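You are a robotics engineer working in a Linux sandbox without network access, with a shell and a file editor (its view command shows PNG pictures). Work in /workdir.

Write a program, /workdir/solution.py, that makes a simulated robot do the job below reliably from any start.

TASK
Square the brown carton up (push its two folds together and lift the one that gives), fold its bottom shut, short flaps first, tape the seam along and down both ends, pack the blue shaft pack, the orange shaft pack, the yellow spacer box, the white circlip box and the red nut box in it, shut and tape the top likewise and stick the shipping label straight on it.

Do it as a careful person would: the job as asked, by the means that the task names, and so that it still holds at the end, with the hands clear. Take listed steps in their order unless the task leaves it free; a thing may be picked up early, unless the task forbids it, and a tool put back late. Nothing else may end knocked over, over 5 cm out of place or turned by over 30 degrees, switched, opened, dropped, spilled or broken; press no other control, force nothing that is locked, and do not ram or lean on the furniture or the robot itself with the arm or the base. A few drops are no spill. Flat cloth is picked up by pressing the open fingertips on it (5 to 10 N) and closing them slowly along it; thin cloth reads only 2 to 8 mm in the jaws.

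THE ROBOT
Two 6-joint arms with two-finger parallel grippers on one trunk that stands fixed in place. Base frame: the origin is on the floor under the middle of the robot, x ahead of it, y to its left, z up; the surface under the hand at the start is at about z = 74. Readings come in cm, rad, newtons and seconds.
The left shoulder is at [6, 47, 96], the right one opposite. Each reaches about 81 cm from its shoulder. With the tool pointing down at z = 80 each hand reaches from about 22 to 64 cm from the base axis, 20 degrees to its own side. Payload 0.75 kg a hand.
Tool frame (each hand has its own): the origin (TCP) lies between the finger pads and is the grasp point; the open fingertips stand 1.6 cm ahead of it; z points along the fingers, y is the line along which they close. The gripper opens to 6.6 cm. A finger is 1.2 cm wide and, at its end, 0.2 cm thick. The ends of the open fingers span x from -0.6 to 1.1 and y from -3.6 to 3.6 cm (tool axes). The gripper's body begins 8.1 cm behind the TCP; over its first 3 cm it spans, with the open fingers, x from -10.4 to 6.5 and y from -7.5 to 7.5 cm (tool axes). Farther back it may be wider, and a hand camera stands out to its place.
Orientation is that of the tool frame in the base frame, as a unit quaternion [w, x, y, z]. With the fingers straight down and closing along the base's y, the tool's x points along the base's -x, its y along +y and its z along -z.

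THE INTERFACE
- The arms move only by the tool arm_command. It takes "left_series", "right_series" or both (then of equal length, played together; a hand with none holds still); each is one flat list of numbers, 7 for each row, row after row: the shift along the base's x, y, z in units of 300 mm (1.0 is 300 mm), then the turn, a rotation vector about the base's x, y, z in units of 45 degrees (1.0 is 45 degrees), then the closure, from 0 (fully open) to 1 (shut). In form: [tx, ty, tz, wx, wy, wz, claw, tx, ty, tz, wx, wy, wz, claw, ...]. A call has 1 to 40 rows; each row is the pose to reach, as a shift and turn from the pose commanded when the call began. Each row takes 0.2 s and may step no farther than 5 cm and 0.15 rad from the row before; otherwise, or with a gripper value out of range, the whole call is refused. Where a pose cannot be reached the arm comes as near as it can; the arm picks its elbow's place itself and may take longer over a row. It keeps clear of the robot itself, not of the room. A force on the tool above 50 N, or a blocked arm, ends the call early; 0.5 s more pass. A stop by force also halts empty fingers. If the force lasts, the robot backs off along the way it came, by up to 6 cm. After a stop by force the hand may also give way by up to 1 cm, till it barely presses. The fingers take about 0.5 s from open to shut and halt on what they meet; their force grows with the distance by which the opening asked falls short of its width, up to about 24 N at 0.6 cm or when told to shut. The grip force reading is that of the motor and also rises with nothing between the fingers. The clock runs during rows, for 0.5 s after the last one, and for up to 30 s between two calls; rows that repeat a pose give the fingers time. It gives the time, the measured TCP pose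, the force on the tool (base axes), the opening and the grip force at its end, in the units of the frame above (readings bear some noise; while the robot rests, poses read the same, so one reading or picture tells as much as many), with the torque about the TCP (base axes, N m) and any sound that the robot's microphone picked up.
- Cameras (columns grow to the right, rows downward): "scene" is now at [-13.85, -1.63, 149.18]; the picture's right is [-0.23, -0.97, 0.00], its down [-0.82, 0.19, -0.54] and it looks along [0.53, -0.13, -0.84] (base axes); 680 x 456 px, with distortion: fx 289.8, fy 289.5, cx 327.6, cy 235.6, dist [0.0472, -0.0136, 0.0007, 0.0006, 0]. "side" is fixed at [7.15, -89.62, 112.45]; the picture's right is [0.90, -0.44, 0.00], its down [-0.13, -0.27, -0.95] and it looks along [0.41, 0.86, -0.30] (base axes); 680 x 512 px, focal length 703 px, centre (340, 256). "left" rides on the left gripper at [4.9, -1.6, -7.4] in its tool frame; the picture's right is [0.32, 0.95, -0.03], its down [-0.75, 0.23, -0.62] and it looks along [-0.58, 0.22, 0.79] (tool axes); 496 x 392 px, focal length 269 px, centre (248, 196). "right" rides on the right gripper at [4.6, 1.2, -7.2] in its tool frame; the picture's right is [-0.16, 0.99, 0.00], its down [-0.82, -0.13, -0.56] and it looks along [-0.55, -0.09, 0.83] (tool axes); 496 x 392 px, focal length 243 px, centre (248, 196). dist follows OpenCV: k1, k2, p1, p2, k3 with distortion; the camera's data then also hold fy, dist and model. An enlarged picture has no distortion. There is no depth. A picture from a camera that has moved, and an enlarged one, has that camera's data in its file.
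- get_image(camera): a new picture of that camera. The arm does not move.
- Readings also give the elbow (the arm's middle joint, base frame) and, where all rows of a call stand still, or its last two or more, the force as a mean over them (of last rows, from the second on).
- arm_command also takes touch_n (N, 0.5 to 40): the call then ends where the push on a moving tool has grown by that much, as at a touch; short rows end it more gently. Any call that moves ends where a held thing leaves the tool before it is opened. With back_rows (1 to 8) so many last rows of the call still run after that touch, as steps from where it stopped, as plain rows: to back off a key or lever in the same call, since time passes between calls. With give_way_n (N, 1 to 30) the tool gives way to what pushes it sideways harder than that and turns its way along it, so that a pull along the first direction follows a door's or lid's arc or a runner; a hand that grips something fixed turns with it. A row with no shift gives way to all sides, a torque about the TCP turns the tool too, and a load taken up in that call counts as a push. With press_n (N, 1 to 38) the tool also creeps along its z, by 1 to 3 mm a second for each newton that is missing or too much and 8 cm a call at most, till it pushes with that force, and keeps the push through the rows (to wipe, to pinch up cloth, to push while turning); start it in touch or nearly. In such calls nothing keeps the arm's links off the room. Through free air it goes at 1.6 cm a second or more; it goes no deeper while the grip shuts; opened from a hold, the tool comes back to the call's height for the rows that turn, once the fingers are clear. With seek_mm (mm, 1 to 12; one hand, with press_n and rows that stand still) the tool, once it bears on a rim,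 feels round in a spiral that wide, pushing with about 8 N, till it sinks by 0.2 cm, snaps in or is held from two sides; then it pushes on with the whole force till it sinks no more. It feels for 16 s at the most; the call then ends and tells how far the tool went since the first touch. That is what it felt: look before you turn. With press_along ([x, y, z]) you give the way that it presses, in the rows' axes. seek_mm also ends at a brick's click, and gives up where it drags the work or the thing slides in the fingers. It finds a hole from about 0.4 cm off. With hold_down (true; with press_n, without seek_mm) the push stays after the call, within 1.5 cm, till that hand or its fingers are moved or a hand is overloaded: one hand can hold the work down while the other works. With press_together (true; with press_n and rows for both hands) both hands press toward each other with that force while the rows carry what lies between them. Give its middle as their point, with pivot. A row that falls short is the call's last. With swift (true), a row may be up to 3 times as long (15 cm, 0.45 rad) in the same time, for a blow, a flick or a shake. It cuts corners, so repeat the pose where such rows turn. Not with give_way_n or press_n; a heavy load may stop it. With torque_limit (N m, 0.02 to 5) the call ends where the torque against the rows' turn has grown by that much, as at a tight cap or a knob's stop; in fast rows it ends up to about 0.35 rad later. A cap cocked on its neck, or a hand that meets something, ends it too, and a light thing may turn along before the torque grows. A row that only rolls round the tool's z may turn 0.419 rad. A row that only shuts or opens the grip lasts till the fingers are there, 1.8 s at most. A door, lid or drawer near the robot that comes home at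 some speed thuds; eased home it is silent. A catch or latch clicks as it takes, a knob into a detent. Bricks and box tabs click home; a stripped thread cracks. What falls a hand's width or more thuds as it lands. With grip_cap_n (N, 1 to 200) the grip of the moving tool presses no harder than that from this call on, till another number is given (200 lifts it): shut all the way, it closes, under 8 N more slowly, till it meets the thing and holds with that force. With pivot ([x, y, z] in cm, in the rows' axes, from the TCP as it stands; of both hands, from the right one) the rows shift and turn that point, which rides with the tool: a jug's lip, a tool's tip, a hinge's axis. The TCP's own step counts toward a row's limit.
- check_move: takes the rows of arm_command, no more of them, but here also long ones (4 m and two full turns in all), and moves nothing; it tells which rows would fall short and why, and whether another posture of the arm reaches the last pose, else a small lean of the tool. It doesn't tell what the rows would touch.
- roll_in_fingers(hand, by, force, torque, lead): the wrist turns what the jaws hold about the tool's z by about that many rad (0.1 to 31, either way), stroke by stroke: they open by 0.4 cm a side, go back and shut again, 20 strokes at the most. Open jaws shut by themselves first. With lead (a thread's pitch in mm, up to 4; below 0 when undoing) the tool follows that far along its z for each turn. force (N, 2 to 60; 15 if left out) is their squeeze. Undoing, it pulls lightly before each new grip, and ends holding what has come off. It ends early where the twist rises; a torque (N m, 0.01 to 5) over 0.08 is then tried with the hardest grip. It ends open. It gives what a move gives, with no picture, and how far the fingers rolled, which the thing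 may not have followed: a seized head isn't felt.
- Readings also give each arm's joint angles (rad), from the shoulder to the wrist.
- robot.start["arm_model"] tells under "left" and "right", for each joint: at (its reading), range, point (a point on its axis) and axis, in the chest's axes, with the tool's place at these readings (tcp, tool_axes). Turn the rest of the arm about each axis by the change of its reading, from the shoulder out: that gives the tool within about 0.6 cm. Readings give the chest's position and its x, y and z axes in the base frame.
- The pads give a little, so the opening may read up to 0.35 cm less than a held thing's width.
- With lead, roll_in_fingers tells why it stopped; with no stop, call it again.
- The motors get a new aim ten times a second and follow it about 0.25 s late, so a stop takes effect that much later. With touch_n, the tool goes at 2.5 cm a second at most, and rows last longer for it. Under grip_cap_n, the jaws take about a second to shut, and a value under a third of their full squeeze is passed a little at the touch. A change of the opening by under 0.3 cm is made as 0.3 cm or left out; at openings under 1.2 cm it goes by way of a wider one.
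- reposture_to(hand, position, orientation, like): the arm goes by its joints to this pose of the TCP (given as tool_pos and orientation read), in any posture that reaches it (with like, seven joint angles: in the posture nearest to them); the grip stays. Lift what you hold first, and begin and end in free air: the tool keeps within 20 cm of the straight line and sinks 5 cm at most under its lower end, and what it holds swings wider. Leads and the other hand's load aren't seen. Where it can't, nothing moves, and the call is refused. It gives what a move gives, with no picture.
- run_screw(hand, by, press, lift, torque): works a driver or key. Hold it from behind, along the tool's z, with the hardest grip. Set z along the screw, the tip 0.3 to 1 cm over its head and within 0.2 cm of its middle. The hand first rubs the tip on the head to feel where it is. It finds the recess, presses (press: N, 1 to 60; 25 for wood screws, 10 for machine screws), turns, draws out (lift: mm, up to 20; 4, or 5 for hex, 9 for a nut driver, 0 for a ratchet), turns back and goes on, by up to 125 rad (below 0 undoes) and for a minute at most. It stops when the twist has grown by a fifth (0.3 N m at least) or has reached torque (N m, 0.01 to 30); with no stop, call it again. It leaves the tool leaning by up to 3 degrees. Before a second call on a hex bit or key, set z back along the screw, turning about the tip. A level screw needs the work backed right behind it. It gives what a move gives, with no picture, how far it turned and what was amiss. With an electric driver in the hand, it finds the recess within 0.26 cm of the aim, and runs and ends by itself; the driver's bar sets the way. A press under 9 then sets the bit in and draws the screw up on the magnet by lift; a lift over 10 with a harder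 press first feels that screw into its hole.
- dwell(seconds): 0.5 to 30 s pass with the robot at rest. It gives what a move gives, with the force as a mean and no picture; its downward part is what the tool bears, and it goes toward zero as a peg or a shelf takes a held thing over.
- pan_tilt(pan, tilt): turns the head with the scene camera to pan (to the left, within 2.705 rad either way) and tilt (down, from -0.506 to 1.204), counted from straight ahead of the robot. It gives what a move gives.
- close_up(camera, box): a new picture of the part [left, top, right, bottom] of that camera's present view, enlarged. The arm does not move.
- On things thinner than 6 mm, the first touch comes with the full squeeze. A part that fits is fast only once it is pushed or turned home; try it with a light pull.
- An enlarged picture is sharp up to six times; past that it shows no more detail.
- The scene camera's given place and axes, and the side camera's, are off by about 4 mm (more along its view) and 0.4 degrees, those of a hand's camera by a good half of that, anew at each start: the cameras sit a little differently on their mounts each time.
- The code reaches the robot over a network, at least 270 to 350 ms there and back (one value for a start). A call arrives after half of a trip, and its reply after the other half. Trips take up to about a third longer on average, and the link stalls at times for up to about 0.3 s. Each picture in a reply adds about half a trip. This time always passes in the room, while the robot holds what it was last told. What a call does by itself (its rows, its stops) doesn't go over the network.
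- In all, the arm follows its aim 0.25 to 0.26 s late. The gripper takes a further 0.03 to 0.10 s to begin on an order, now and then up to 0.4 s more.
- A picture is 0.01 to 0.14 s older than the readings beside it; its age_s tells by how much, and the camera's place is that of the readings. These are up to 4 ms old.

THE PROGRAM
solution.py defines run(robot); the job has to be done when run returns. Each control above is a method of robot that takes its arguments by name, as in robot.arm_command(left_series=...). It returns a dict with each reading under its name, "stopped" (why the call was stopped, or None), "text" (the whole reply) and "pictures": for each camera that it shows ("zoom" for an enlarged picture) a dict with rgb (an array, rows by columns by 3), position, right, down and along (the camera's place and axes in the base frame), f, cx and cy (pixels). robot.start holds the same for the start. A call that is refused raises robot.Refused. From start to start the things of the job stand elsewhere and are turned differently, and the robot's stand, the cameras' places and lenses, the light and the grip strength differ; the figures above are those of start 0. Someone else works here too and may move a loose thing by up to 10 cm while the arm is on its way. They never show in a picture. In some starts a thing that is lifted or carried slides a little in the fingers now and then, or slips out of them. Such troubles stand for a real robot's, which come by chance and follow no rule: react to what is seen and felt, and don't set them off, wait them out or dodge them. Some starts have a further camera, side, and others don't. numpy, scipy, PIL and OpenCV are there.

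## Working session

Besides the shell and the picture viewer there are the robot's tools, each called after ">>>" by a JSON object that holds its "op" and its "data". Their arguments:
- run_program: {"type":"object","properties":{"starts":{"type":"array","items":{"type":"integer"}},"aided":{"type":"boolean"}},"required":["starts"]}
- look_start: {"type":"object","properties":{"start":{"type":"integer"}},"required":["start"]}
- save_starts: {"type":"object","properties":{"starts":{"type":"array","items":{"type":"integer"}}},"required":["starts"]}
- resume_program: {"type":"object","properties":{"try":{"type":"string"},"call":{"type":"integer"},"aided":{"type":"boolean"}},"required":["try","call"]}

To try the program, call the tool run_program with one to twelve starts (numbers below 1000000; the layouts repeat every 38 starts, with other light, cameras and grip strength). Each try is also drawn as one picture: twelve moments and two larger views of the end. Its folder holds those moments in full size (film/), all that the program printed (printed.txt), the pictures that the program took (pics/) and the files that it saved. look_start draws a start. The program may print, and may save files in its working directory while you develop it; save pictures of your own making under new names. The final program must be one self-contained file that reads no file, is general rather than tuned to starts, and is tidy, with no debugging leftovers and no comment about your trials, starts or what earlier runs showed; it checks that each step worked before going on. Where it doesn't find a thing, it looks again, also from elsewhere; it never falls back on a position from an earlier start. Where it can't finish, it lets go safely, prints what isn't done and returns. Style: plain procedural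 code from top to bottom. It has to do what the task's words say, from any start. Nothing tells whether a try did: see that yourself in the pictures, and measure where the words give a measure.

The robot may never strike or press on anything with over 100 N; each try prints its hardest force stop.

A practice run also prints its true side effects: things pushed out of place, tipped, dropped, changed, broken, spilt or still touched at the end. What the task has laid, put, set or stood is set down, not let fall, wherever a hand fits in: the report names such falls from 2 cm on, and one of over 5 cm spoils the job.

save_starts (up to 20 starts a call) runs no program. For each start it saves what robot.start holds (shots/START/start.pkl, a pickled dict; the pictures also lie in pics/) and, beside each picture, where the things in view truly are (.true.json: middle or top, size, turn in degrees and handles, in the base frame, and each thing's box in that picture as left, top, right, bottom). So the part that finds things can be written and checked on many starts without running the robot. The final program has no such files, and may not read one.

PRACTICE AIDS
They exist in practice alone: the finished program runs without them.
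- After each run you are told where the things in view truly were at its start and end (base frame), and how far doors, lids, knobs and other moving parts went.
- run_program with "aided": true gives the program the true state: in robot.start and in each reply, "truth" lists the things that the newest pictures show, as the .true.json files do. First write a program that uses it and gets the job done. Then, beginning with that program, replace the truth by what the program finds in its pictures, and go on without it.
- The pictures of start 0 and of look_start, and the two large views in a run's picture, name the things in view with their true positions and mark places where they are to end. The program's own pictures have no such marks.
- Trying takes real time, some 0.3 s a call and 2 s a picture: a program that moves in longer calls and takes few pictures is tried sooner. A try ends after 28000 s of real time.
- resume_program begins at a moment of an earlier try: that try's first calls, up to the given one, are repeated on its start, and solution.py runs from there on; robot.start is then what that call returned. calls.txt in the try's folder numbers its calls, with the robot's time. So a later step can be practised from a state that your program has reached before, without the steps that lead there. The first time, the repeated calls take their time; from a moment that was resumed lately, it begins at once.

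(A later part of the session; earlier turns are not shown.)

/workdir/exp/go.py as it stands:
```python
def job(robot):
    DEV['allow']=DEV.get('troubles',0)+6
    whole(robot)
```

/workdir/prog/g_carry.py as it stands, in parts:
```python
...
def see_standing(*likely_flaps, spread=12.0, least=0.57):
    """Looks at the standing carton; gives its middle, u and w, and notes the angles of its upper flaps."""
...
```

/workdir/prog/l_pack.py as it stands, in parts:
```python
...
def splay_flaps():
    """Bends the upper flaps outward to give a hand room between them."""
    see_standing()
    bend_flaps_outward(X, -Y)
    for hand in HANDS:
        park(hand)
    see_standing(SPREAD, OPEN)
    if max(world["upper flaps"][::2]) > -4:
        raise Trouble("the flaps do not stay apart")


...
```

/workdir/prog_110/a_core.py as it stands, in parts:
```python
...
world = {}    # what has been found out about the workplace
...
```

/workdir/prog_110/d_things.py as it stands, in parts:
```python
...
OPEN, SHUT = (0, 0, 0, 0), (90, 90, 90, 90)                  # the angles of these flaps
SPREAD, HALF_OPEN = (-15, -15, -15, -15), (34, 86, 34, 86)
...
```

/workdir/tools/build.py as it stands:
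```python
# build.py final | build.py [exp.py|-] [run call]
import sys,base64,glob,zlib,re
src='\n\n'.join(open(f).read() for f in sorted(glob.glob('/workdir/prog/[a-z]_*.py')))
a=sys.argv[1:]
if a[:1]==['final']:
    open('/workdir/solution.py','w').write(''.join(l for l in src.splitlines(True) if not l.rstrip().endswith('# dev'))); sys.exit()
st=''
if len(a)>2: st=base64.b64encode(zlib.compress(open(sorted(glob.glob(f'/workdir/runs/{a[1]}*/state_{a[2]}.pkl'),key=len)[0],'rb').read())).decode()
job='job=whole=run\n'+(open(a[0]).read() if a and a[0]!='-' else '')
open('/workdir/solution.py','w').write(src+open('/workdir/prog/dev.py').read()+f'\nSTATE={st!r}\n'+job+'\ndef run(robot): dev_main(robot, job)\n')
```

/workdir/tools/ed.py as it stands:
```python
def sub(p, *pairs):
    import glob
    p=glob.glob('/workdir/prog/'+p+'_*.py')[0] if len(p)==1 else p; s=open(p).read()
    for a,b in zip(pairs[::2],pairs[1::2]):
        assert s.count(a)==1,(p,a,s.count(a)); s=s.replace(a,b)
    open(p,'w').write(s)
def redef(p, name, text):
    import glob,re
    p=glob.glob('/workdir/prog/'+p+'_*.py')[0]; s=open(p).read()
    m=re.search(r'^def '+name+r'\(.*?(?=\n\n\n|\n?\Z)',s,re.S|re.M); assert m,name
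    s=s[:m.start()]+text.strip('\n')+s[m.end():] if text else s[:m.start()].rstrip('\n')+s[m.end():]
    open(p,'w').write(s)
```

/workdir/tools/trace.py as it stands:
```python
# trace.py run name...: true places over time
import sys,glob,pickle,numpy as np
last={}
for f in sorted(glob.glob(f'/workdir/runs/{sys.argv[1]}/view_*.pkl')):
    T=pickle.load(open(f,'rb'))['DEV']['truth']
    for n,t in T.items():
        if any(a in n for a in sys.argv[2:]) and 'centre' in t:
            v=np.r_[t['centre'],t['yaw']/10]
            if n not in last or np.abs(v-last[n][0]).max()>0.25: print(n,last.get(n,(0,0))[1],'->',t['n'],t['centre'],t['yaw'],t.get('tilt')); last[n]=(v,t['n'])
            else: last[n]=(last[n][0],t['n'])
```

```bash
cd /workdir && sed -n '413,440p' runs/110_start25/log.txt | cut -c1-200; python3 tools/j.py 110_start25 686 700 r; python3 tools/trace.py 110_start25 gun | tail -5; grep -n "^69[0-9]" runs/110_start25/calls.txt | cut -c1-200 | head; cat prog/j_tape.py
```

```text
708  carton (44.70 -11.20 80.20) -53.00 90  {}
709 tape [2.2  2.01 1.99 1.97 1.97 1.94 1.93 1.93 1.93 1.9  1.9 ]
710 carton fit [ 38.8  -15.99 -52.61  88.37  90.    90.13  86.54  90.  ] 1.00 1.00
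710  carton (44.70 -11.20 80.20) -53.00 90  {}
710 roomiest right 5.91 (6 7 25)
713 tape [2.2  2.31]
713 CKPT putting the tape gun back t 1639.20 cpu 113.32
714 spotted red tape gun scene 0.98 0.98 [ 58.87 -54.17  77.71] 17.00
715 spotted red tape gun scene 0.98 0.98 [ 58.86 -54.17  77.71] 17.00
715 slide gun -1 0 0 15.81
715 roomiest slide 2.14 (38 0)
717 spotted red tape gun right 1.00 0.91 [ 58.59 -53.85  77.71] 17.80 err [-0.07  0.14 -0.17] 0.80
719 spotted red tape gun right 1.00 0.76 [ 58.56 -53.86  77.71] 17.50 err [-0.11  0.13 -0.17] 0.50
721 grip red tape gun r p [ 55.95 -56.79  76.2 ] dp [-0.15 -0.16 -0.11] dR [-0.2  0.1 -0.3] F [-7.3  3.8  4.8] w 2.2
728 CKPT sticking the label on t 1680.70 cpu 114.18
729 carton fit [ 38.79 -15.99 -52.63  88.38  90.    90.    90.    90.  ] 1.00 1.00
729  carton (44.70 -11.20 80.20) -53.00 90  {}
730 spotted white shipping label scene 0.99 0.99 [58.7  30.3  82.31] 32.60 err [-0.06  0.09 -0.17] -0.40
730 roomiest left 4.98 (-1 65)
734 spotted white shipping label left 1.00 1.00 [59.04 30.63 82.31] 33.00 err [ 0.28  0.42 -0.17] 0.00
740 label shown [-0.3   3.72 14.47] -143.00 31 [11.69 16.89] carton -52.63
741 label in hand [ 0.62 -0.38 -0.35 14.92  3.91] 1.00 0.82
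742 carton fit [ 38.8  -15.97 -52.66  88.41  90.    90.    90.    90.  ] 0.92 0.78
742  carton (44.70 -11.20 80.20) -53.00 90  {}
745 label laid [0.48 3.73 6.97] -142.00 9 [5.09 8.39] carton -52.66
763 label stuck [-0.3   3.7   5.37] -142.00 0 [5.09 5.19] carton -52.66
764 carton fit [ 38.66 -15.88 -52.41  88.32  90.    90.    90.    90.  ] 1.00 1.00
764  carton (44.60 -11.10 80.20) -53.00 90  {}
686 r [ 1.56  0.71  1.01 -0.94  1.48  0.73] [ 0.    0.    0.01  0.   -0.    0.01] [  1. -15.  -6.] push [0. 0. 0.] EH
689 r [ 1.23  0.12  1.41 -0.46  1.08  0.61] [ 0. -0.  0. -0.  0.  0.] [ 3. 12.  0.] push [0. 0. 0.] EH
693 r [ 0.01  0.33  1.95 -0.53  0.25 -2.54] [ 0.01 -0.01 -0.   -0.02  0.    0.02] [-2. -0. -1.] push [0. 0. 0.] SEH
696 r [ 0.02  0.33  1.95 -0.55  0.26 -2.52] [ 0.   -0.   -0.    0.02  0.   -0.01] [-2.  0. -2.] push [0. 0. 0.] H
697 r [ 0.02  0.33  1.95 -0.55  0.26 -2.52] [ 0.   -0.   -0.   -0.01 -0.    0.01] [ 1.  0. -0.] push [0. 0. 0.] 
698 r [ 0.02  0.33  1.95 -0.55  0.26 -2.52] [ 0.   -0.   -0.    0.01 -0.   -0.  ] [ 0. -0. -0.] push [0. 0. 0.] 
700 r [-0.21 -0.39  1.78 -0.07  1.16 -0.34] [-0.   -0.01  0.    0.   -0.   -0.  ] [ 1.  1. -5.] push [0. 0. 0.] E
red tape gun 650 -> 665 [42.9, -22.2, 101.0] 130.0 90
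red tape gun 667 -> 676 [22.8, 3.7, 97.1] -54.0 90
red tape gun 676 -> 687 [23.6, 3.2, 95.5] -56.0 89
red tape gun 687 -> 695 [58.0, -54.0, 77.7] 17.0 0
red tape gun 719 -> 726 [60.5, -47.0, 77.7] -13.0 0
690:690 1581.4 s arm_command
691:691 1582.8 s arm_command
692:692 1588.7 s arm_command
693:693 1597.8 s arm_command
694:694 1598.8 s arm_command
695:695 1599.1 s close_up
696:696 1601.1 s arm_command
697:697 1602.4 s arm_command
698:698 1604.2 s arm_command
699:699 1605.3 s reposture_to
# ------------------------------------------------------------------ taping

# The roller's way over the carton, as rows of u, height and the gun's slant.
UP_RIGHT_END = [(17.5, 0.8, -55), (14.7, 0.5, -55), (14.7, 3, -57), (14.7, 5.4, -58)]
OVER_EDGE = [(16, 6.5, -55), (15, 7.8, -40), (12.2, 7.5, -15)]
TO_MIDDLE = [(12.2, 7.5, -15), (12, 6.15, -15), (0, 6.15, -15)]
FROM_MIDDLE = [(0.5, 7.2, -10), (0.5, 6.15, -10), (-8, 6.15, 0), (-13.3, 6.15, 15)]
ROUND_EDGE = [(-14.5, 7, 30), (-16, 6.3, 45), (-15.8, 4.6, 56)]
DOWN_LEFT_END = [(-15.8, 4.6, 56), (-14.7, 4.4, 57), (-14.7, 2.2, 60), (-14.7, 0, 63)]
CUT_OFF = [(-15.4, 0, 35), (-20, 1, 35), (-20, 6, 20), (-19, 12, 0)]
BESIDE_GUN = (GUN, "table", "left")
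TAB_HEIGHTS = (3.8, 1.4)   # where the tape has to show on the ends


def gun_on_carton(along_seam, height, slant):
    """The gun's middle and axes with its roller in the plane of the seam."""
    middle, axes, _ = things[CARTON]
    gun_axes = axes @ turn(Y, 90 - slant) @ turn(X, 90)
    return middle + axes @ [along_seam, 0, height] - gun_axes @ GUN_ROLLER, gun_axes


def taping_route(rows):
    """The right hand's poses for rows of the roller's way; with less slant where the arm would not reach."""
    def route(way, height, slant):
        return [holding_at("right", gun_on_carton(way, height, slant))]

    return [route(*most_room("right", [(way, height, share * slant) for share in np.linspace(1, 0.6, 11)], route, (*solids, *HANDS, "table"), 0.7)[1])[0]
            for way, height, slant in rows]


def route_to_gun(slant, swivel=0, frame=None):
    """Poses that lead to the gun's handle, just behind the roll."""
    fingers = turn(Z, swivel) @ tool(lean(X, slant), x=X)
    return [in_frame(frame or things[GUN], GUN_GRIP + (slant - GUN_SLANT) / 35 * X + up * Z, fingers, 5.5) for up in (10, 3, 0)]


def take_gun():
    """Takes the gun without disturbing the left hand, even if that needs more than one try."""
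    def best_grip():
        return most_room("right", itertools.product(GUN_SLANTS[:3], GUN_SWIVELS), route_to_gun, BESIDE_GUN, 0.9)

    for _ in range(3):
        try:
            find(GUN)
            note("roomiest", "gun", *best_grip())  # dev
            if best_grip()[0] < 0:
                slide_gun([GUN_SLANT])
            return take("right", GUN, functools.partial(route_to_gun, *best_grip()[1]))
        except Trouble as trouble:
            note("RETRY", str(trouble))  # dev
            print(f"Trouble in taking the gun: {trouble}.")
            free_hand("right")
    raise Trouble("the gun cannot be taken")


def slide_gun(slants):
    """Slides the gun to the place nearest its own where it can be gripped at one of these slants while the carton is at the taping place."""
    def handy(place, enough):
        return (min(gap_to_others(GUN, block) for block in gun_blocks(*place[:2])) > enough - 0.9
                and most_room("right", zip(slants), lambda slant: route_to_gun(slant, 0, place), BESIDE_GUN, enough)[0] >= enough)

    middle, axes, half = world.setdefault("gun's place", find(GUN))
    shifts = sorted((length([x, y, yaw / 10]), x, y, yaw) for x in range(-6, 15) for y in range(-6, 7) for yaw in (0, 9, -9, 18, -18))
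    for size, x, y, yaw in shifts:
        goal = middle + [x, y, 0], turn(Z, yaw) @ axes, half
        with carton_imagined(carton_blocks(*standing_frame(*world["taping place"]), SHUT, world["lower flaps"])):
            if not handy(goal, min(1.2 + size, 1.8)):
                continue
        note("slide gun", x, y, yaw, shift_between(goal, things[GUN]))  # dev
        if shift_between(goal, things[GUN]) < 0.5:
            return
        room, grip = most_room("right", itertools.product(GUN_SLANTS, GUN_SWIVELS),
                               lambda *grip: route_to_gun(*grip) + route_to_gun(*grip, goal)[::-1], BESIDE_GUN)
        note("roomiest", "slide", room, grip)  # dev
        if room > 0:
            grasp("right", GUN, functools.partial(route_to_gun, *grip))
            move(step=0.6, swing=2, hold=1, right=[holding_at("right", goal)])
            leave("right", goal)
            return park("right")


def put_gun_back():
    (middle, axes, _), own = find(GUN), world["gun's place"]
    if length(middle - own[0]) > 3.5 or np.degrees(angle_between(axes, own[1])) > 22:
        slide_gun(GUN_SLANTS)


def beside_seam(up):
    """The pose in which one pad of the left hand holds the carton down at its far edge, out of the gun's way."""
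    fingers = tool(lean(heading(-35), 58), x=-Z) @ turn(Z, -40)
    return on_carton([-4, 6.8, CARTON_HALF[2] + 0.3 + up] + FULL_OPENING / 2 * fingers[:, 1], fingers, FULL_OPENING)


def roll_on(rows, push):
    """Rolls through the rows, and presses from the second on.

    Where the arm goes farther than the carton lets the roller, the gun has tilted in the jaws; the arm then follows up.
    """
    move(step=0.8, swing=4, right=taping_route(rows[:1]))
    for row in rows[1:-1]:
        for _ in range(3):
            move(step=0.6, swing=4, hold=2, push={"left": -22 * Z - 0.7 * push * FLAT, "right": push},
                 left=[pose_sent("left")], right=taping_route([row]))
            middle, axes = carried_frame("right")
            roller, give = middle + axes @ GUN_ROLLER, push + 10 * (push @ axes[:, 1]) * axes[:, 1]
            beyond = (roller - on_carton([row[0], 0, row[1]], axes, 0)[0]) @ unit(push)
            back = -beyond * give / (give @ unit(push))
            axes = matrix_of(np.cross(axes[:, 0], back) / (GUN_ROLLER - GUN_GRIP)[0]) @ axes
            note_grip("right", GUN, (roller + back - axes @ GUN_ROLLER, axes))
            dev_gun("on %.2f" % beyond)  # dev
            if beyond < 0.35:
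                break
    move(step=0.6, swing=4, right=taping_route(rows[-2:]))
    dev_gun("rolled")  # dev


def lift_roller(rows):
    """Eases the roller off the carton and looks how the gun sits in the jaws by now."""
    move(step=0.7, swing=5, push={"left": -22 * Z, "right": 0 * Z}, left=[pose_sent("left")], right=taping_route(rows))
    see_in_hand("right")
    dev_gun("seen")  # dev


def run_tape(force):
    """Rolls the tape up the right end, along the seam and down the left end, and cuts it."""
    travel("right", taping_route([(19, 9, -22)] + UP_RIGHT_END + TO_MIDDLE + ROUND_EDGE))
    see_in_hand("right")
    link["sounds"] = ""  # dev
    lift_roller(UP_RIGHT_END[:1])
    roll_on(UP_RIGHT_END, -force * see_shut()[1])
    lift_roller(OVER_EDGE)
    roll_on(TO_MIDDLE, -force * Z)
    exert(left=0 * Z)
    move(left=[shifted("left", Z), astride_seam("left", 35, 4)])
    travel("left", [beside_seam(up) for up in (4, 0)])
    move(step=1, left=[beside_seam(0)])
    exert(left=-22 * Z)
    lift_roller(FROM_MIDDLE[:1])
    _, u, _ = see_shut()
    roll_on(FROM_MIDDLE, -force * Z)
    lift_roller(ROUND_EDGE)
    roll_on(DOWN_LEFT_END, force * u)
    move(step=0.6, swing=3, right=taping_route(CUT_OFF[:1]))
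    lift_roller(CUT_OFF[1:2])
    move(step=1, swing=4, right=taping_route(CUT_OFF[2:]))
    exert(left=0 * Z)
    move(left=[beside_seam(4)])
    park("left")


def tape_shows(view, spots):
    """For each spot (u, height) in the plane of the seam, whether it is more strongly coloured than the board on both sides, or glints."""
    middle, axes, _ = things[CARTON]
    points = np.array([[[way, side, height] for side in (-1.2, 1.2, -4.2, 4.2)] for way, height in spots])
    pixels = project(view, middle + points @ axes.T)[0].astype(np.float32)
    red, _, blue = cv2.remap(colour_logs(view, 2.0), pixels, None, cv2.INTER_LINEAR, borderMode=cv2.BORDER_REPLICATE).T
    contrast = (red - blue)[:2].mean(0) / (red - blue)[2:].max(0) + 3 * (red[:2].mean(0) - red[2:].max(0))
    dev_view("tape", view, pixels=pixels); note("tape", contrast)  # dev
    hidden = cv2.remap(hidden_part(view).astype(np.uint8), pixels, None, cv2.INTER_NEAREST).any(1)
    return (contrast > 1.35) & (hidden | (np.abs(red[2] - red[3]) < 0.3))


def tape_on_top_and_left_end():
    """Looks at the flaps, which no hand is on. Without tape they are not shut: half open, they can have the same outline."""
    see_standing(world["upper flaps"], SHUT, (46, 90, 46, 90), HALF_OPEN, (0, 55, 0, 55), (33, 85, 0, 85), (0, 85, 33, 85))
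    if max(world["upper flaps"][::2]) < 12:
        return False
    spots = [(-CARTON_HALF[0], height) for height in TAB_HEIGHTS] + [(way, CARTON_HALF[2]) for way in range(-12, 13, 3)]
    taped = tape_shows(look_closely(corners_of(*things[CARTON]), 3), spots)
    if taped[2:].sum() > 3:
        see_standing(SHUT, spread=2)
    elif world["upper flaps"][2] > 72:
        see_standing(HALF_OPEN, spread=2)
    return taped.all()


def tape_on_right_end():
    """The scene camera cannot see this end; the right hand's can."""
    def route(back, up, slant):
        return [on_carton([END + back, 0, up], tool(lean(-X, slant), x=-Z), FULL_OPENING)]

    travel("right", route(*roomiest("right", itertools.product((6, 9), (7, 10), (25, 15, 35)), route)))
    view = look("right")
    park("right")
    return tape_shows(view, [(CARTON_HALF[0], height) for height in TAB_HEIGHTS]).all()


def seal():
    """Shuts the carton and tapes it; again as long as the tape shows a gap."""
    forces = [7, 8.5]
    while not (tape_on_top_and_left_end() and tape_on_right_end()):
        if not forces:
            raise Trouble("the tape does not lie all along the seam and down both ends")
        if shift_between(things[CARTON], (*standing_frame(*world["taping place"]), CARTON_HALF)) > 2.5:
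            if max(world["upper flaps"]) < 15:
                carry_by_flaps(world["taping place"])
            elif not world["packed"]:
                carry_by_ends(world["taping place"])
        fold_shut()
        take_gun()
        run_tape(forces.pop(0))
        put_down("right", things[GUN])
        park("right")
```

```bash
cd /workdir && python3 - <<'E'
exec(open('/workdir/tools/ed.py').read())
sub('l','''    see_standing(SPREAD, OPEN)
    if max(world["upper flaps"][::2]) > -4:''','''    see_standing(SPREAD, (SPREAD[0], *OPEN[1:]))
    if max(world["upper flaps"][::2]) > -4:''')
E
python3 tools/build.py exp/go.py && rm -rf prog_111 && cp -r prog prog_111
```

```text
(no output)
```

>>> {"op": "run_program", "data": {"starts": [24,26,46,48,49,51,52,53,57,64,66,70], "aided": true}}

```text
start 24: the program ran to its end; ended at 1718 s after 750 calls; force stops 0; side effects: none; picture: runs/111_start24/film.png
truly, at the start (base frame, cm): brown carton middle [36.4, -19.2, 74.4], turned -114.0 degrees; blue shaft pack middle [60.4, -13.1, 75.4], turned -114.0 degrees; brown carton inside top [32.3, -17.4, 82.5], turned -114.0 degrees; orange shaft pack middle [56.2, -41.7, 75.4], turned 79.0 degrees; yellow spacer box middle [48.9, 0.3, 76.1], turned -44.0 degrees; white circlip box middle [45.9, 14.1, 76.0], turned 115.0 degrees; red nut box middle [35.3, 10.8, 76.0], turned 37.0 degrees; shipping label middle [60.3, 12.0, 81.5], turned -109.0 degrees; brown carton back wall middle [30.0, -33.9, 75.3], turned to 178.0 degrees (shut 90.0, open 0.0); brown carton left wall middle [38.6, -14.2, 75.0], turned to 2.0 degrees (shut 90.0, open 0.0); brown carton front top flap middle [44.8, -22.9, 74.4], turned to 0.0 degrees (shut 90.0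, open 0.0); brown carton front bottom flap middle [28.0, -15.5, 74.4], turned to 0.0 degrees (shut 90.0, open 0.0); brown carton back top flap middle [38.3, -37.5, 75.3], turned to 0.0 degrees (shut 90.0, open 0.0); brown carton back bottom flap middle [21.6, -30.2, 75.3], turned to 0.0 degrees (shut 90.0, open 0.0); brown carton left top flap middle [46.6, -17.7, 75.0], turned to 0.0 degrees (shut 90.0, open 0.0); brown carton left bottom flap middle [30.6, -10.7, 75.0], turned to 0.0 degrees (shut 90.0, open 0.0)
truly, at the end (base frame, cm): brown carton middle [44.0, -11.3, 79.4], turned -52.0 degrees; blue shaft pack middle [40.0, -14.9, 76.3], turned -52.0 degrees; brown carton inside top [37.6, -16.3, 75.0], turned -52.0 degrees; orange shaft pack middle [35.7, -18.0, 76.3], turned -52.0 degrees; yellow spacer box middle [32.6, -10.0, 79.7], turned -51.0 degrees; white circlip box middle [43.1, -23.1, 79.7], turned -52.0 degrees; red nut box middle [37.8, -16.8, 79.7], turned -52.0 degrees; shipping label middle [40.9, -14.0, 84.7], turned -141.0 degrees; red tape gun middle [43.6, -64.7, 76.9], turned 5.0 degrees
truly, parts that move: brown carton back wall turns from 90 (shut) to 0 (open) degrees: 178 at the start, 45 to 178 on the way, 91.5 at the end; brown carton left wall turns from 90 (shut) to 0 (open) degrees: 2 at the start, 2 to 99.5 on the way, 88.5 at the end; brown carton front top flap turns from 90 (shut) to 0 (open) degrees: 0 at the start, -9.5 to 90.3 on the way, 90.2 at the end; brown carton front bottom flap turns from 90 (shut) to 0 (open) degrees: 0 at the start, 0 to 90.3 on the way, 90 at the end; brown carton back top flap turns from 90 (shut) to 0 (open) degrees: 0 at the start, -9.6 to 90.3 on the way, 90.1 at the end; brown carton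 back bottom flap turns from 90 (shut) to 0 (open) degrees: 0 at the start, 0 to 90.3 on the way, 90 at the end; brown carton left top flap turns from 90 (shut) to 0 (open) degrees: 0 at the start, -15 to 102.4 on the way, 89.9 at the end; brown carton left bottom flap turns from 90 (shut) to 0 (open) degrees: 0 at the start, -15 to 102.8 on the way, 89.7 at the end

start 26: the program ran to its end; ended at 1666 s after 738 calls; force stops 0; side effects: none; picture: runs/111_start26/film.png
truly, at the start (base frame, cm): blue shaft pack middle [66.0, -14.9, 75.8], turned 107.0 degrees; brown carton inside top [35.0, -7.1, 82.9], turned -94.0 degrees; orange shaft pack middle [66.0, 17.5, 75.8], turned 0.0 degrees; yellow spacer box middle [42.8, 18.3, 76.4], turned -54.0 degrees; white circlip box middle [48.0, 26.4, 76.4], turned 93.0 degrees; red nut box middle [32.9, 30.2, 76.4], turned 121.0 degrees; shipping label middle [58.0, 26.8, 81.9], turned -82.0 degrees; brown carton front bottom flap middle [30.3, -6.8, 74.7], turned to 0.0 degrees (shut 90.0, open 0.0); label feeder middle [60.5, 27.2, 78.1], turned -82.0 degrees; brown carton left bottom flap middle [31.1, -1.3, 75.4], turned to 0.0 degrees (shut 90.0, open 0.0); brown carton left wall middle [39.8, -1.9, 75.4], turned to 2.0 degrees (shut 90.0, open 0.0); brown carton back bottom flap middle [29.3, -22.7, 75.7], turned to 0.0 degrees (shut 90.0, open 0.0); brown carton back wall middle [38.4, -23.3, 75.7], turned to 178.0 degrees (shut 90.0, open 0.0); brown carton front top flap middle [48.5, -8.0, 74.7], turned to 0.0 degrees (shut 90.0, open 0.0); brown carton left top flap middle [48.5, -2.4, 75.4], turned to 0.0 degrees (shut 90.0, open 0.0); brown carton back top flap middle [47.5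, -23.9, 75.7], turned to 0.0 degrees (shut 90.0, open 0.0)
truly, at the end (base frame, cm): brown carton middle [42.8, -0.1, 79.8], turned -89.0 degrees; blue shaft pack middle [37.0, -0.3, 76.7], turned 92.0 degrees; brown carton inside top [34.7, -0.3, 75.3], turned -89.0 degrees; orange shaft pack middle [53.2, 15.6, 75.8], turned -4.0 degrees; yellow spacer box middle [37.4, 38.9, 76.4], turned 119.0 degrees; white circlip box middle [40.8, 32.0, 76.4], turned 119.0 degrees; red nut box middle [47.7, 38.4, 76.4], turned 121.0 degrees; shipping label middle [58.4, 27.1, 81.9], turned -81.0 degrees
truly, parts that move: brown carton front bottom flap turns from 90 (shut) to 0 (open) degrees: 0 at the start, 0 to 90.3 on the way, 90.1 at the end; brown carton left bottom flap turns from 90 (shut) to 0 (open) degrees: 0 at the start, -15.9 to 105.3 on the way, 89.8 at the end; brown carton left wall turns from 90 (shut) to 0 (open) degrees: 2 at the start, 2 to 99.7 on the way, 91.9 at the end; brown carton back bottom flap turns from 90 (shut) to 0 (open) degrees: 0 at the start, 0 to 90.3 on the way, 90.1 at the end; brown carton back wall turns from 90 (shut) to 0 (open) degrees: 178 at the start, 45 to 178 on the way, 88.1 at the end; brown carton front top flap turns from 90 (shut) to 0 (open) degrees: 0 at the start, -9.4 to 0.5 on the way, -7.8 at the end; brown carton left top flap turns from 90 (shut) to 0 (open) degrees: 0 at the start, -15.2 to 0 on the way, -13.1 at the end; brown carton back top flap turns from 90 (shut) to 0 (open) degrees: 0 at the start, -9.9 to 3.8 on the way, -9.9 at the end
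Trouble in packing the orange shaft pack: the orange shaft pack is out of reach.
Trouble in packing the orange shaft pack: the orange shaft pack was moved.
Trouble in packing the orange shaft pack: the orange shaft pack was moved.
Trouble in packing the orange shaft pack: the orange shaft pack was moved.
Trouble in packing the orange shaft pack: the orange shaft pack was moved.
Not done: packing the orange shaft pack, packing the yellow spacer box, packing the white circlip box, packing the red nut box, bringing it back to the taping place, shutting and taping its top, putting the tape gun back, sticking the label on.

start 46: the program ran to its end; ended at 1455 s after 633 calls; force stops 0; side effects: none; picture: runs/111_start46/film.png
truly, at the start (base frame, cm): brown carton middle [38.7, -18.4, 74.7], turned -90.0 degrees; blue shaft pack middle [63.4, -12.0, 75.7], turned -98.0 degrees; brown carton inside top [34.2, -18.4, 82.8], turned -90.0 degrees; orange shaft pack middle [62.7, -39.9, 75.7], turned -109.0 degrees; yellow spacer box middle [43.5, 11.8, 76.3], turned 3.0 degrees; white circlip box middle [45.2, 21.9, 76.3], turned -88.0 degrees; red nut box middle [33.9, 12.0, 76.3], turned 27.0 degrees; shipping label middle [58.5, 13.9, 81.8], turned -70.0 degrees; brown carton back wall middle [38.6, -34.4, 75.6], turned to 178.0 degrees (shut 90.0, open 0.0); brown carton back bottom flap middle [29.4, -34.4, 75.6], turned to 0.0 degrees (shut 90.0, open 0.0); brown carton front bottom flap middle [29.5, -18.4, 74.7], turned to 0.0 degrees (shut 90.0, open 0.0); brown carton back top flap middle [47.7, -34.5, 75.6], turned to 0.0 degrees (shut 90.0, open 0.0); brown carton left wall middle [38.7, -12.9, 75.3], turned to 2.0 degrees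 (shut 90.0, open 0.0); brown carton left bottom flap middle [29.9, -12.9, 75.3], turned to 0.0 degrees (shut 90.0, open 0.0); brown carton front top flap middle [47.8, -18.5, 74.7], turned to 0.0 degrees (shut 90.0, open 0.0); brown carton left top flap middle [47.4, -13.0, 75.3], turned to 0.0 degrees (shut 90.0, open 0.0)
truly, at the end (base frame, cm): brown carton middle [44.2, -4.6, 79.7], turned -92.0 degrees; blue shaft pack middle [32.1, -4.0, 76.6], turned -94.0 degrees; brown carton inside top [36.1, -4.3, 75.3], turned -92.0 degrees; orange shaft pack middle [38.5, -4.1, 76.6], turned 89.0 degrees; yellow spacer box middle [36.4, 4.1, 80.0], turned 88.0 degrees; white circlip box middle [46.8, 15.6, 76.3], turned -87.0 degrees; red nut box middle [32.1, 26.0, 76.3], turned -90.0 degrees; shipping label middle [58.5, 13.9, 81.8], turned -70.0 degrees
truly, parts that move: brown carton back wall turns from 90 (shut) to 0 (open) degrees: 178 at the start, 45 to 178 on the way, 88 at the end; brown carton back bottom flap turns from 90 (shut) to 0 (open) degrees: 0 at the start, 0 to 90.3 on the way, 90.1 at the end; brown carton front bottom flap turns from 90 (shut) to 0 (open) degrees: 0 at the start, 0 to 90.3 on the way, 90.1 at the end; brown carton back top flap turns from 90 (shut) to 0 (open) degrees: 0 at the start, -9.3 to 2.7 on the way, -9.3 at the end; brown carton left wall turns from 90 (shut) to 0 (open) degrees: 2 at the start, 2 to 98.7 on the way, 92 at the end; brown carton left bottom flap turns from 90 (shut) to 0 (open) degrees: 0 at the start, -15.9 to 103.6 on the way, 89.8 at the end; brown carton front top flap turns from 90 (shut) to 0 (open) degrees: 0 at the start, -8.9 to 1.2 on the way, -8.9 at the end; brown carton left top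 flap turns from 90 (shut) to 0 (open) degrees: 0 at the start, -15.4 to 0 on the way, -15.4 at the end
Trouble in packing the white circlip box: the white circlip box was moved.
Trouble in packing the white circlip box: the white circlip box was moved.
Trouble in packing the white circlip box: the white circlip box is not in the jaws.
Trouble in packing the white circlip box: the white circlip box was moved.
Trouble in packing the white circlip box: the white circlip box was moved.
Not done: packing the white circlip box, packing the red nut box, bringing it back to the taping place, shutting and taping its top, putting the tape gun back, sticking the label on.

start 48: the program ran to its end; ended at 1582 s after 699 calls; force stops 0; side effects: none; picture: runs/111_start48/film.png
truly, at the start (base frame, cm): brown carton middle [42.1, -16.6, 74.5], turned -120.0 degrees; blue shaft pack middle [55.9, -40.1, 75.6], turned -108.0 degrees; brown carton inside top [38.3, -14.4, 82.7], turned -120.0 degrees; orange shaft pack middle [61.4, -14.3, 75.6], turned -104.0 degrees; yellow spacer box middle [37.3, 18.6, 76.0], turned -66.0 degrees; white circlip box middle [33.8, 9.3, 76.0], turned -10.0 degrees; red nut box middle [46.0, 9.0, 76.0], turned 86.0 degrees; shipping label middle [59.4, 18.9, 81.7], turned -102.0 degrees; brown carton front bottom flap middle [34.2, -12.0, 74.5], turned to 0.0 degrees (shut 90.0, open 0.0); brown carton left wall middle [44.9, -11.9, 75.2], turned to 2.0 degrees (shut 90.0, open 0.0); brown carton left bottom flap middle [37.4, -7.5, 75.2], turned to 0.0 degrees (shut 90.0, open 0.0); brown carton back wall middle [34.1, -30.5, 75.5], turned to 178.0 degrees (shut 90.0, open 0.0); brown carton back bottom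 flap middle [26.2, -25.9, 75.5], turned to 0.0 degrees (shut 90.0, open 0.0); brown carton front top flap middle [50.0, -21.3, 74.5], turned to 0.0 degrees (shut 90.0, open 0.0); brown carton left top flap middle [52.5, -16.3, 75.2], turned to 0.0 degrees (shut 90.0, open 0.0); brown carton back top flap middle [42.0, -35.1, 75.5], turned to 0.0 degrees (shut 90.0, open 0.0)
truly, at the end (base frame, cm): brown carton middle [44.1, -11.8, 79.6], turned -53.0 degrees; blue shaft pack middle [40.0, -15.2, 76.5], turned 127.0 degrees; brown carton inside top [37.6, -16.7, 75.1], turned -53.0 degrees; orange shaft pack middle [36.0, -18.3, 76.5], turned 128.0 degrees; yellow spacer box middle [32.7, -10.1, 79.8], turned 128.0 degrees; white circlip box middle [37.8, -17.1, 79.8], turned 127.0 degrees; red nut box middle [42.8, -24.1, 79.8], turned -53.0 degrees; shipping label middle [40.9, -14.5, 84.9], turned -141.0 degrees; red tape gun middle [36.8, -61.9, 77.1], turned -58.0 degrees
truly, parts that move: brown carton front bottom flap turns from 90 (shut) to 0 (open) degrees: 0 at the start, 0 to 90.3 on the way, 90 at the end; brown carton left wall turns from 90 (shut) to 0 (open) degrees: 2 at the start, 2 to 99.7 on the way, 89.6 at the end; brown carton left bottom flap turns from 90 (shut) to 0 (open) degrees: 0 at the start, -14.5 to 104.2 on the way, 89.7 at the end; brown carton back wall turns from 90 (shut) to 0 (open) degrees: 178 at the start, 45 to 178 on the way, 90.4 at the end; brown carton back bottom flap turns from 90 (shut) to 0 (open) degrees: 0 at the start, 0 to 90.3 on the way, 90 at the end; brown carton front top flap turns from 90 (shut) to 0 (open) degrees: 0 at the start, -9.3 to 90.3 on the way, 90.2 at the end; brown carton left top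 flap turns from 90 (shut) to 0 (open) degrees: 0 at the start, -14.7 to 102.7 on the way, 89.9 at the end; brown carton back top flap turns from 90 (shut) to 0 (open) degrees: 0 at the start, -10.2 to 90.3 on the way, 90.1 at the end

start 49: the program ran to its end; ended at 1654 s after 720 calls; force stops 0; side effects: none; picture: runs/111_start49/film.png
truly, at the start (base frame, cm): brown carton middle [38.9, -7.7, 74.3], turned -100.0 degrees; blue shaft pack middle [60.5, -25.2, 75.3], turned -102.0 degrees; brown carton inside top [34.5, -6.9, 82.5], turned -100.0 degrees; orange shaft pack middle [56.6, -3.4, 75.3], turned -100.0 degrees; yellow spacer box middle [35.9, 28.7, 75.8], turned 153.0 degrees; white circlip box middle [49.7, 10.1, 75.9], turned -41.0 degrees; red nut box middle [65.8, 12.0, 75.8], turned -27.0 degrees; shipping label middle [54.2, 23.1, 81.5], turned -100.0 degrees; brown carton front bottom flap middle [29.9, -6.1, 74.3], turned to 0.0 degrees (shut 90.0, open 0.0); brown carton left wall middle [39.9, -2.2, 75.0], turned to 2.0 degrees (shut 90.0, open 0.0); brown carton left bottom flap middle [31.2, -0.7, 75.0], turned to 0.0 degrees (shut 90.0, open 0.0); brown carton back wall middle [36.1, -23.4, 75.3], turned to 178.0 degrees (shut 90.0, open 0.0); brown carton back bottom flap middle [27.1, -21.8, 75.3], turned to 0.0 degrees (shut 90.0, open 0.0); brown carton front top flap middle [47.9, -9.2, 74.3], turned to 0.0 degrees (shut 90.0, open 0.0); brown carton left top flap middle [48.5, -3.8, 75.0], turned to 0.0 degrees (shut 90.0, open 0.0); brown carton back top flap middle [45.1, -25.0, 75.3], turned to 0.0 degrees (shut 90.0, open 0.0)
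truly, at the end (base frame, cm): brown carton middle [43.5, -11.8, 79.4], turned -52.0 degrees; blue shaft pack middle [35.1, -18.7, 76.3], turned 128.0 degrees; brown carton inside top [37.1, -16.8, 74.9], turned -52.0 degrees; orange shaft pack middle [39.2, -15.6, 76.3], turned -51.0 degrees; yellow spacer box middle [42.5, -23.9, 79.5], turned 128.0 degrees; white circlip box middle [32.1, -10.3, 79.5], turned -52.0 degrees; red nut box middle [37.3, -17.1, 79.5], turned 127.0 degrees; shipping label middle [40.1, -14.5, 84.6], turned -142.0 degrees; red tape gun middle [34.6, -51.9, 76.8], turned 7.0 degrees
truly, parts that move: brown carton front bottom flap turns from 90 (shut) to 0 (open) degrees: 0 at the start, 0 to 90.3 on the way, 90 at the end; brown carton left wall turns from 90 (shut) to 0 (open) degrees: 2 at the start, 2 to 98.3 on the way, 89.4 at the end; brown carton left bottom flap turns from 90 (shut) to 0 (open) degrees: 0 at the start, -14.2 to 105.7 on the way, 89.7 at the end; brown carton back wall turns from 90 (shut) to 0 (open) degrees: 178 at the start, 45 to 178 on the way, 90.6 at the end; brown carton back bottom flap turns from 90 (shut) to 0 (open) degrees: 0 at the start, 0 to 90.3 on the way, 90 at the end; brown carton front top flap turns from 90 (shut) to 0 (open) degrees: 0 at the start, -9.8 to 90.3 on the way, 90.2 at the end; brown carton left top flap turns from 90 (shut) to 0 (open) degrees: 0 at the start, -15.4 to 104.8 on the way, 89.9 at the end; brown carton back top flap turns from 90 (shut) to 0 (open) degrees: 0 at the start, -9.9 to 90.3 on the way, 90.1 at the end

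start 51: the program ran to its end; ended at 1640 s after 713 calls; force stops 0; side effects: none; picture: runs/111_start51/film.png
truly, at the start (base frame, cm): brown carton middle [41.9, -8.0, 73.9], turned -89.0 degrees; blue shaft pack middle [61.2, 15.3, 74.9], turned -100.0 degrees; brown carton inside top [37.4, -8.1, 82.1], turned -89.0 degrees; orange shaft pack middle [62.0, -18.4, 74.9], turned 91.0 degrees; yellow spacer box middle [29.4, 11.2, 75.6], turned 25.0 degrees; white circlip box middle [35.4, 31.5, 75.5], turned -34.0 degrees; red nut box middle [38.9, 17.2, 75.5], turned -65.0 degrees; shipping label middle [47.7, 28.5, 81.1], turned -88.0 degrees; label feeder middle [50.3, 28.6, 77.3], turned -88.0 degrees; brown carton front bottom flap middle [32.8, -8.2, 73.9], turned to 0.0 degrees (shut 90.0, open 0.0); brown carton left bottom flap middle [33.0, -2.7, 74.6], turned to 0.0 degrees (shut 90.0, open 0.0); brown carton left wall middle [41.8, -2.5, 74.6], turned to 2.0 degrees (shut 90.0, open 0.0); brown carton back bottom flap middle [33.1, -24.2, 74.9], turned to 0.0 degrees (shut 90.0, open 0.0); brown carton back wall middle [42.3, -23.9, 74.9], turned to 178.0 degrees (shut 90.0, open 0.0); brown carton left top flap middle [50.5, -2.2, 74.6], turned to 0.0 degrees (shut 90.0, open 0.0); brown carton front top flap middle [51.0, -7.7, 73.9], turned to 0.0 degrees (shut 90.0, open 0.0)
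truly, at the end (base frame, cm): brown carton middle [44.1, -11.7, 79.0], turned -54.0 degrees; blue shaft pack middle [35.1, -18.2, 75.9], turned -56.0 degrees; brown carton inside top [37.5, -16.5, 74.5], turned -54.0 degrees; orange shaft pack middle [39.5, -15.0, 75.9], turned 129.0 degrees; yellow spacer box middle [42.7, -23.4, 79.2], turned -54.0 degrees; white circlip box middle [32.4, -9.5, 79.2], turned -54.0 degrees; red nut box middle [37.5, -16.6, 79.2], turned 126.0 degrees; shipping label middle [40.5, -14.2, 84.2], turned -143.0 degrees
truly, parts that move: brown carton front bottom flap turns from 90 (shut) to 0 (open) degrees: 0 at the start, 0 to 90.3 on the way, 90 at the end; brown carton left bottom flap turns from 90 (shut) to 0 (open) degrees: 0 at the start, -14.5 to 105.6 on the way, 89.7 at the end; brown carton left wall turns from 90 (shut) to 0 (open) degrees: 2 at the start, 2 to 98.9 on the way, 91.9 at the end; brown carton back bottom flap turns from 90 (shut) to 0 (open) degrees: 0 at the start, 0 to 90.3 on the way, 90 at the end; brown carton back wall turns from 90 (shut) to 0 (open) degrees: 178 at the start, 45 to 178 on the way, 88.1 at the end; brown carton left top flap turns from 90 (shut) to 0 (open) degrees: 0 at the start, -15.2 to 105.7 on the way, 89.9 at the end; brown carton front top flap turns from 90 (shut) to 0 (open) degrees: 0 at the start, -9.8 to 90.3 on the way, 90.2 at the end; brown carton right bottom flap turns from 90 (shut) to 0 (open) degrees: -0 at the start, -10.1 to 109.2 on the way, 89.7 at the end

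start 52: the program ran to its end; ended at 1626 s after 736 calls; force stops 0; side effects: ct carton left top is still touched; ct carton back top is still touched; ct carton right top is still touched; ct carton front top is still touched; picture: runs/111_start52/film.png
truly, at the start (base frame, cm): brown carton middle [45.3, -5.0, 73.4], turned -94.0 degrees; blue shaft pack middle [61.6, 8.1, 74.4], turned -77.0 degrees; brown carton inside top [40.8, -4.7, 81.6], turned -94.0 degrees; orange shaft pack middle [65.4, -22.2, 74.4], turned -82.0 degrees; yellow spacer box middle [42.4, 28.3, 75.0], turned -28.0 degrees; white circlip box middle [39.8, 38.7, 75.0], turned -16.0 degrees; red nut box middle [29.1, 29.7, 75.0], turned 133.0 degrees; shipping label middle [63.6, 29.4, 80.5], turned -68.0 degrees; brown carton front bottom flap middle [36.1, -4.4, 73.4], turned to 0.0 degrees (shut 90.0, open 0.0); brown carton back bottom flap middle [35.1, -20.3, 74.3], turned to 0.0 degrees (shut 90.0, open 0.0); brown carton left bottom flap middle [36.9, 1.1, 74.1], turned to 0.0 degrees (shut 90.0, open 0.0); brown carton back wall middle [44.2, -20.9, 74.3], turned to 178.0 degrees (shut 90.0, open 0.0); brown carton left wall middle [45.6, 0.5, 74.1], turned to 2.0 degrees (shut 90.0, open 0.0); brown carton right bottom flap middle [35.2, -25.9, 73.7], turned to -0.0 degrees (shut 90.0, open 0.0); brown carton right wall middle [43.9, -26.5, 73.7], turned to 2.0 degrees (shut 90.0, open 0.0); brown carton front top flap middle [54.4, -5.6, 73.4], turned to 0.0 degrees (shut 90.0, open 0.0)
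truly, at the end (base frame, cm): brown carton middle [42.2, -5.8, 78.4], turned -49.0 degrees; blue shaft pack middle [37.9, -9.1, 75.3], turned -48.0 degrees; brown carton inside top [36.1, -11.2, 74.0], turned -49.0 degrees; orange shaft pack middle [34.1, -12.9, 75.3], turned 131.0 degrees; yellow spacer box middle [42.6, -17.7, 80.7], turned -49.0 degrees; white circlip box middle [30.4, -4.9, 78.7], turned 131.0 degrees; red nut box middle [35.8, -11.2, 78.7], turned 132.0 degrees; shipping label middle [63.6, 29.4, 80.5], turned -68.0 degrees; brown carton right top flap middle [43.1, -19.0, 85.8], turned to 48.6 degrees (shut 90.0, open 0.0); brown carton left top flap middle [29.6, -3.9, 82.6], turned to 97.2 degrees (shut 90.0, open 0.0); brown carton front top flap middle [42.1, -5.9, 87.6], turned to 2.5 degrees (shut 90.0, open 0.0); brown carton right wall middle [45.1, -21.4, 78.4], turned to 90.8 degrees (shut 90.0, open 0.0); brown carton left wall middle [27.0, -0.9, 78.4], turned to 90.8 degrees (shut 90.0, open 0.0); brown carton left bottom flap middle [29.6, -3.9, 73.8], turned to 89.7 degrees (shut 90.0, open 0.0); brown carton back top flap middle [30.0, -16.3, 87.6], turned to 4.0 degrees (shut 90.0, open 0.0); brown carton front bottom flap middle [39.2, -8.5, 73.4], turned to 90.0 degrees (shut 90.0, open 0.0)
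truly, parts that move: brown carton front bottom flap turns from 90 (shut) to 0 (open) degrees: 0 at the start, -0.3 to 90.3 on the way, 90 at the end; brown carton back bottom flap turns from 90 (shut) to 0 (open) degrees: 0 at the start, -0.4 to 90.3 on the way, 90 at the end; brown carton left bottom flap turns from 90 (shut) to 0 (open) degrees: 0 at the start, -13.9 to 102.3 on the way, 89.7 at the end; brown carton back wall turns from 90 (shut) to 0 (open) degrees: 178 at the start, 45 to 178 on the way, 89.2 at the end; brown carton left wall turns from 90 (shut) to 0 (open) degrees: 2 at the start, 2 to 98.6 on the way, 90.8 at the end; brown carton right bottom flap turns from 90 (shut) to 0 (open) degrees: -0 at the start, -9.9 to 107.6 on the way, 89.7 at the end; brown carton right wall turns from 90 (shut) to 0 (open) degrees: 2 at the start, 2 to 135 on the way, 90.8 at the end; brown carton front top flap turns from 90 (shut) to 0 (open) degrees: 0 at the start, -9.7 to 2.5 on the way, 2.5 at the end
Trouble in packing the blue shaft pack: the blue shaft pack is too heavy at this reach.
Trouble in packing the orange shaft pack: stopped in row 5 (right hand): the arm was blocked; the commanded pose is now the measured one.
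Trouble in packing the orange shaft pack: stopped in row 3 (right hand): the arm was blocked; the commanded pose is now the measured one.
Trouble in packing the orange shaft pack: the orange shaft pack is too heavy at this reach.
Trouble in shutting and taping its top: stopped in row 6 (left hand): the arm was blocked (hand on something outside); the commanded pose is now the measured one.
Trouble in shutting and taping its top: stopped in row 6 (left hand): the arm was blocked (hand on something outside); the commanded pose is now the measured one.

start 53: the program ran to its end; ended at 1674 s after 719 calls; force stops 0; side effects: none; picture: runs/111_start53/film.png
truly, at the start (base frame, cm): brown carton middle [46.7, -3.0, 75.3], turned -86.0 degrees; blue shaft pack middle [66.7, 12.0, 76.3], turned 95.0 degrees; brown carton inside top [42.3, -3.4, 83.5], turned -86.0 degrees; orange shaft pack middle [69.5, -18.8, 76.3], turned -72.0 degrees; yellow spacer box middle [37.2, 23.6, 76.7], turned 82.0 degrees; white circlip box middle [46.9, 34.8, 76.7], turned -90.0 degrees; red nut box middle [47.1, 20.9, 76.7], turned -145.0 degrees; shipping label middle [58.6, 33.3, 82.4], turned -98.0 degrees; brown carton front bottom flap middle [37.6, -3.7, 75.3], turned to 0.0 degrees (shut 90.0, open 0.0); label feeder middle [61.2, 33.0, 78.7], turned -98.0 degrees; brown carton back bottom flap middle [38.8, -19.7, 76.3], turned to 0.0 degrees (shut 90.0, open 0.0); brown carton left bottom flap middle [37.6, 1.8, 76.0], turned to 0.0 degrees (shut 90.0, open 0.0); brown carton back wall middle [47.9, -19.0, 76.3], turned to 178.0 degrees (shut 90.0, open 0.0); brown carton left wall middle [46.3, 2.5, 76.0], turned to 2.0 degrees (shut 90.0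, open 0.0); brown carton right bottom flap middle [39.6, -25.1, 75.6], turned to -0.0 degrees (shut 90.0, open 0.0); brown carton right wall middle [48.4, -24.5, 75.6], turned to 2.0 degrees (shut 90.0, open 0.0)
truly, at the end (base frame, cm): brown carton middle [48.3, -10.4, 80.4], turned -52.0 degrees; blue shaft pack middle [43.6, -13.5, 77.3], turned 127.0 degrees; brown carton inside top [41.9, -15.4, 75.9], turned -52.0 degrees; orange shaft pack middle [39.5, -17.0, 77.3], turned -49.0 degrees; yellow spacer box middle [47.2, -22.1, 80.4], turned 128.0 degrees; white circlip box middle [36.8, -8.6, 80.4], turned 128.0 degrees; red nut box middle [41.9, -15.5, 80.4], turned 128.0 degrees; shipping label middle [45.0, -12.9, 85.6], turned -141.0 degrees
truly, parts that move: brown carton front bottom flap turns from 90 (shut) to 0 (open) degrees: 0 at the start, 0 to 90.3 on the way, 90 at the end; brown carton back bottom flap turns from 90 (shut) to 0 (open) degrees: 0 at the start, 0 to 90.3 on the way, 90 at the end; brown carton left bottom flap turns from 90 (shut) to 0 (open) degrees: 0 at the start, -13.7 to 103.1 on the way, 89.7 at the end; brown carton back wall turns from 90 (shut) to 0 (open) degrees: 178 at the start, 45 to 178 on the way, 88.9 at the end; brown carton left wall turns from 90 (shut) to 0 (open) degrees: 2 at the start, 2 to 99.3 on the way, 91.1 at the end; brown carton right bottom flap turns from 90 (shut) to 0 (open) degrees: -0 at the start, -15.3 to 107 on the way, 89.7 at the end; brown carton right wall turns from 90 (shut) to 0 (open) degrees: 2 at the start, 2 to 135 on the way, 91.1 at the end; brown carton front top flap turns from 90 (shut) to 0 (open) degrees: 0 at the start, -9.7 to 90.3 on the way, 90.2 at the end

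start 57: the program ran to its end; ended at 1646 s after 706 calls; force stops 0; side effects: none; picture: runs/111_start57/film.png
truly, at the start (base frame, cm): brown carton middle [44.0, -22.2, 75.2], turned -111.0 degrees; blue shaft pack middle [67.8, -17.3, 76.2], turned -114.0 degrees; brown carton inside top [39.8, -20.6, 83.3], turned -111.0 degrees; orange shaft pack middle [58.6, -42.1, 76.2], turned -92.0 degrees; yellow spacer box middle [34.0, 0.0, 76.8], turned -98.0 degrees; white circlip box middle [43.8, 18.2, 76.6], turned -158.0 degrees; red nut box middle [44.5, 9.2, 76.6], turned -81.0 degrees; shipping label middle [59.4, 11.2, 82.3], turned -79.0 degrees; brown carton front bottom flap middle [35.5, -19.0, 75.2], turned to 0.0 degrees (shut 90.0, open 0.0); brown carton back bottom flap middle [29.8, -33.9, 76.1], turned to 0.0 degrees (shut 90.0, open 0.0); brown carton left bottom flap middle [37.8, -13.9, 75.8], turned to 0.0 degrees (shut 90.0, open 0.0); brown carton back wall middle [38.4, -37.1, 76.1], turned to 178.0 degrees (shut 90.0, open 0.0); brown carton left wall middle [45.9, -17.0, 75.8], turned to 2.0 degrees (shut 90.0, open 0.0); brown carton front top flap middle [52.6, -25.4, 75.2], turned to 0.0 degrees (shut 90.0, open 0.0); brown carton back top flap middle [46.9, -40.4, 76.1], turned to 0.0 degrees (shut 90.0, open 0.0); brown carton left top flap middle [54.1, -20.1, 75.8], turned to 0.0 degrees (shut 90.0, open 0.0)
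truly, at the end (base frame, cm): brown carton middle [45.2, -12.3, 80.2], turned -53.0 degrees; blue shaft pack middle [36.5, -19.2, 77.1], turned -51.0 degrees; brown carton inside top [38.7, -17.3, 75.8], turned -53.0 degrees; orange shaft pack middle [40.7, -15.9, 77.1], turned -52.0 degrees; yellow spacer box middle [34.0, -10.7, 80.4], turned 127.0 degrees; white circlip box middle [39.0, -17.6, 80.4], turned -52.0 degrees; red nut box middle [43.9, -24.2, 80.4], turned 128.0 degrees; shipping label middle [42.1, -15.2, 85.5], turned -142.0 degrees; red tape gun middle [41.4, -64.5, 77.7], turned 34.0 degrees; brown carton right top flap middle [44.5, -24.9, 84.9], turned to 89.9 degrees (shut 90.0, open 0.0)
truly, parts that move: brown carton front bottom flap turns from 90 (shut) to 0 (open) degrees: 0 at the start, 0 to 90.3 on the way, 90 at the end; brown carton back bottom flap turns from 90 (shut) to 0 (open) degrees: 0 at the start, -0.1 to 90.3 on the way, 90 at the end; brown carton left bottom flap turns from 90 (shut) to 0 (open) degrees: 0 at the start, -14.6 to 104.1 on the way, 89.7 at the end; brown carton back wall turns from 90 (shut) to 0 (open) degrees: 178 at the start, 45 to 178 on the way, 90 at the end; brown carton left wall turns from 90 (shut) to 0 (open) degrees: 2 at the start, 2 to 98.3 on the way, 90 at the end; brown carton front top flap turns from 90 (shut) to 0 (open) degrees: 0 at the start, -8.9 to 90.3 on the way, 90.2 at the end; brown carton back top flap turns from 90 (shut) to 0 (open) degrees: 0 at the start, -10.3 to 90.3 on the way, 90.1 at the end; brown carton left top flap turns from 90 (shut) to 0 (open) degrees: 0 at the start, -15 to 102.4 on the way, 89.9 at the end

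start 64: the program ran to its end; ended at 1866 s after 826 calls; force stops 0; side effects: none; picture: runs/111_start64/film.png
truly, at the start (base frame, cm): brown carton middle [39.4, -7.4, 74.7], turned -94.0 degrees; blue shaft pack middle [66.0, -14.9, 75.8], turned 107.0 degrees; brown carton inside top [35.0, -7.1, 82.9], turned -94.0 degrees; orange shaft pack middle [66.0, 17.5, 75.8], turned 0.0 degrees; yellow spacer box middle [42.8, 18.3, 76.4], turned -54.0 degrees; white circlip box middle [48.0, 26.4, 76.4], turned 93.0 degrees; red nut box middle [32.9, 30.2, 76.4], turned 121.0 degrees; shipping label middle [58.0, 26.8, 81.9], turned -82.0 degrees; brown carton front bottom flap middle [30.3, -6.8, 74.7], turned to 0.0 degrees (shut 90.0, open 0.0); brown carton left bottom flap middle [31.1, -1.3, 75.4], turned to 0.0 degrees (shut 90.0, open 0.0); brown carton left wall middle [39.8, -1.9, 75.4], turned to 2.0 degrees (shut 90.0, open 0.0); brown carton back bottom flap middle [29.3, -22.7, 75.7], turned to 0.0 degrees (shut 90.0, open 0.0); brown carton back wall middle [38.4, -23.3, 75.7], turned to 178.0 degrees (shut 90.0, open 0.0); brown carton front top flap middle [48.5, -8.0, 74.7], turned to 0.0 degrees (shut 90.0, open 0.0); brown carton left top flap middle [48.5, -2.4, 75.4], turned to 0.0 degrees (shut 90.0, open 0.0); brown carton right bottom flap middle [29.3, -28.2, 75.0], turned to -0.0 degrees (shut 90.0, open 0.0)
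truly, at the end (base frame, cm): brown carton middle [43.6, -10.9, 79.8], turned -51.0 degrees; blue shaft pack middle [34.3, -17.9, 76.7], turned 132.0 degrees; brown carton inside top [37.2, -16.0, 75.3], turned -51.0 degrees; orange shaft pack middle [38.9, -14.2, 76.7], turned 128.0 degrees; yellow spacer box middle [42.8, -22.4, 80.1], turned 129.0 degrees; white circlip box middle [31.8, -9.5, 80.1], turned 129.0 degrees; red nut box middle [37.4, -16.4, 80.1], turned -51.0 degrees; shipping label middle [39.9, -13.6, 85.0], turned -140.0 degrees
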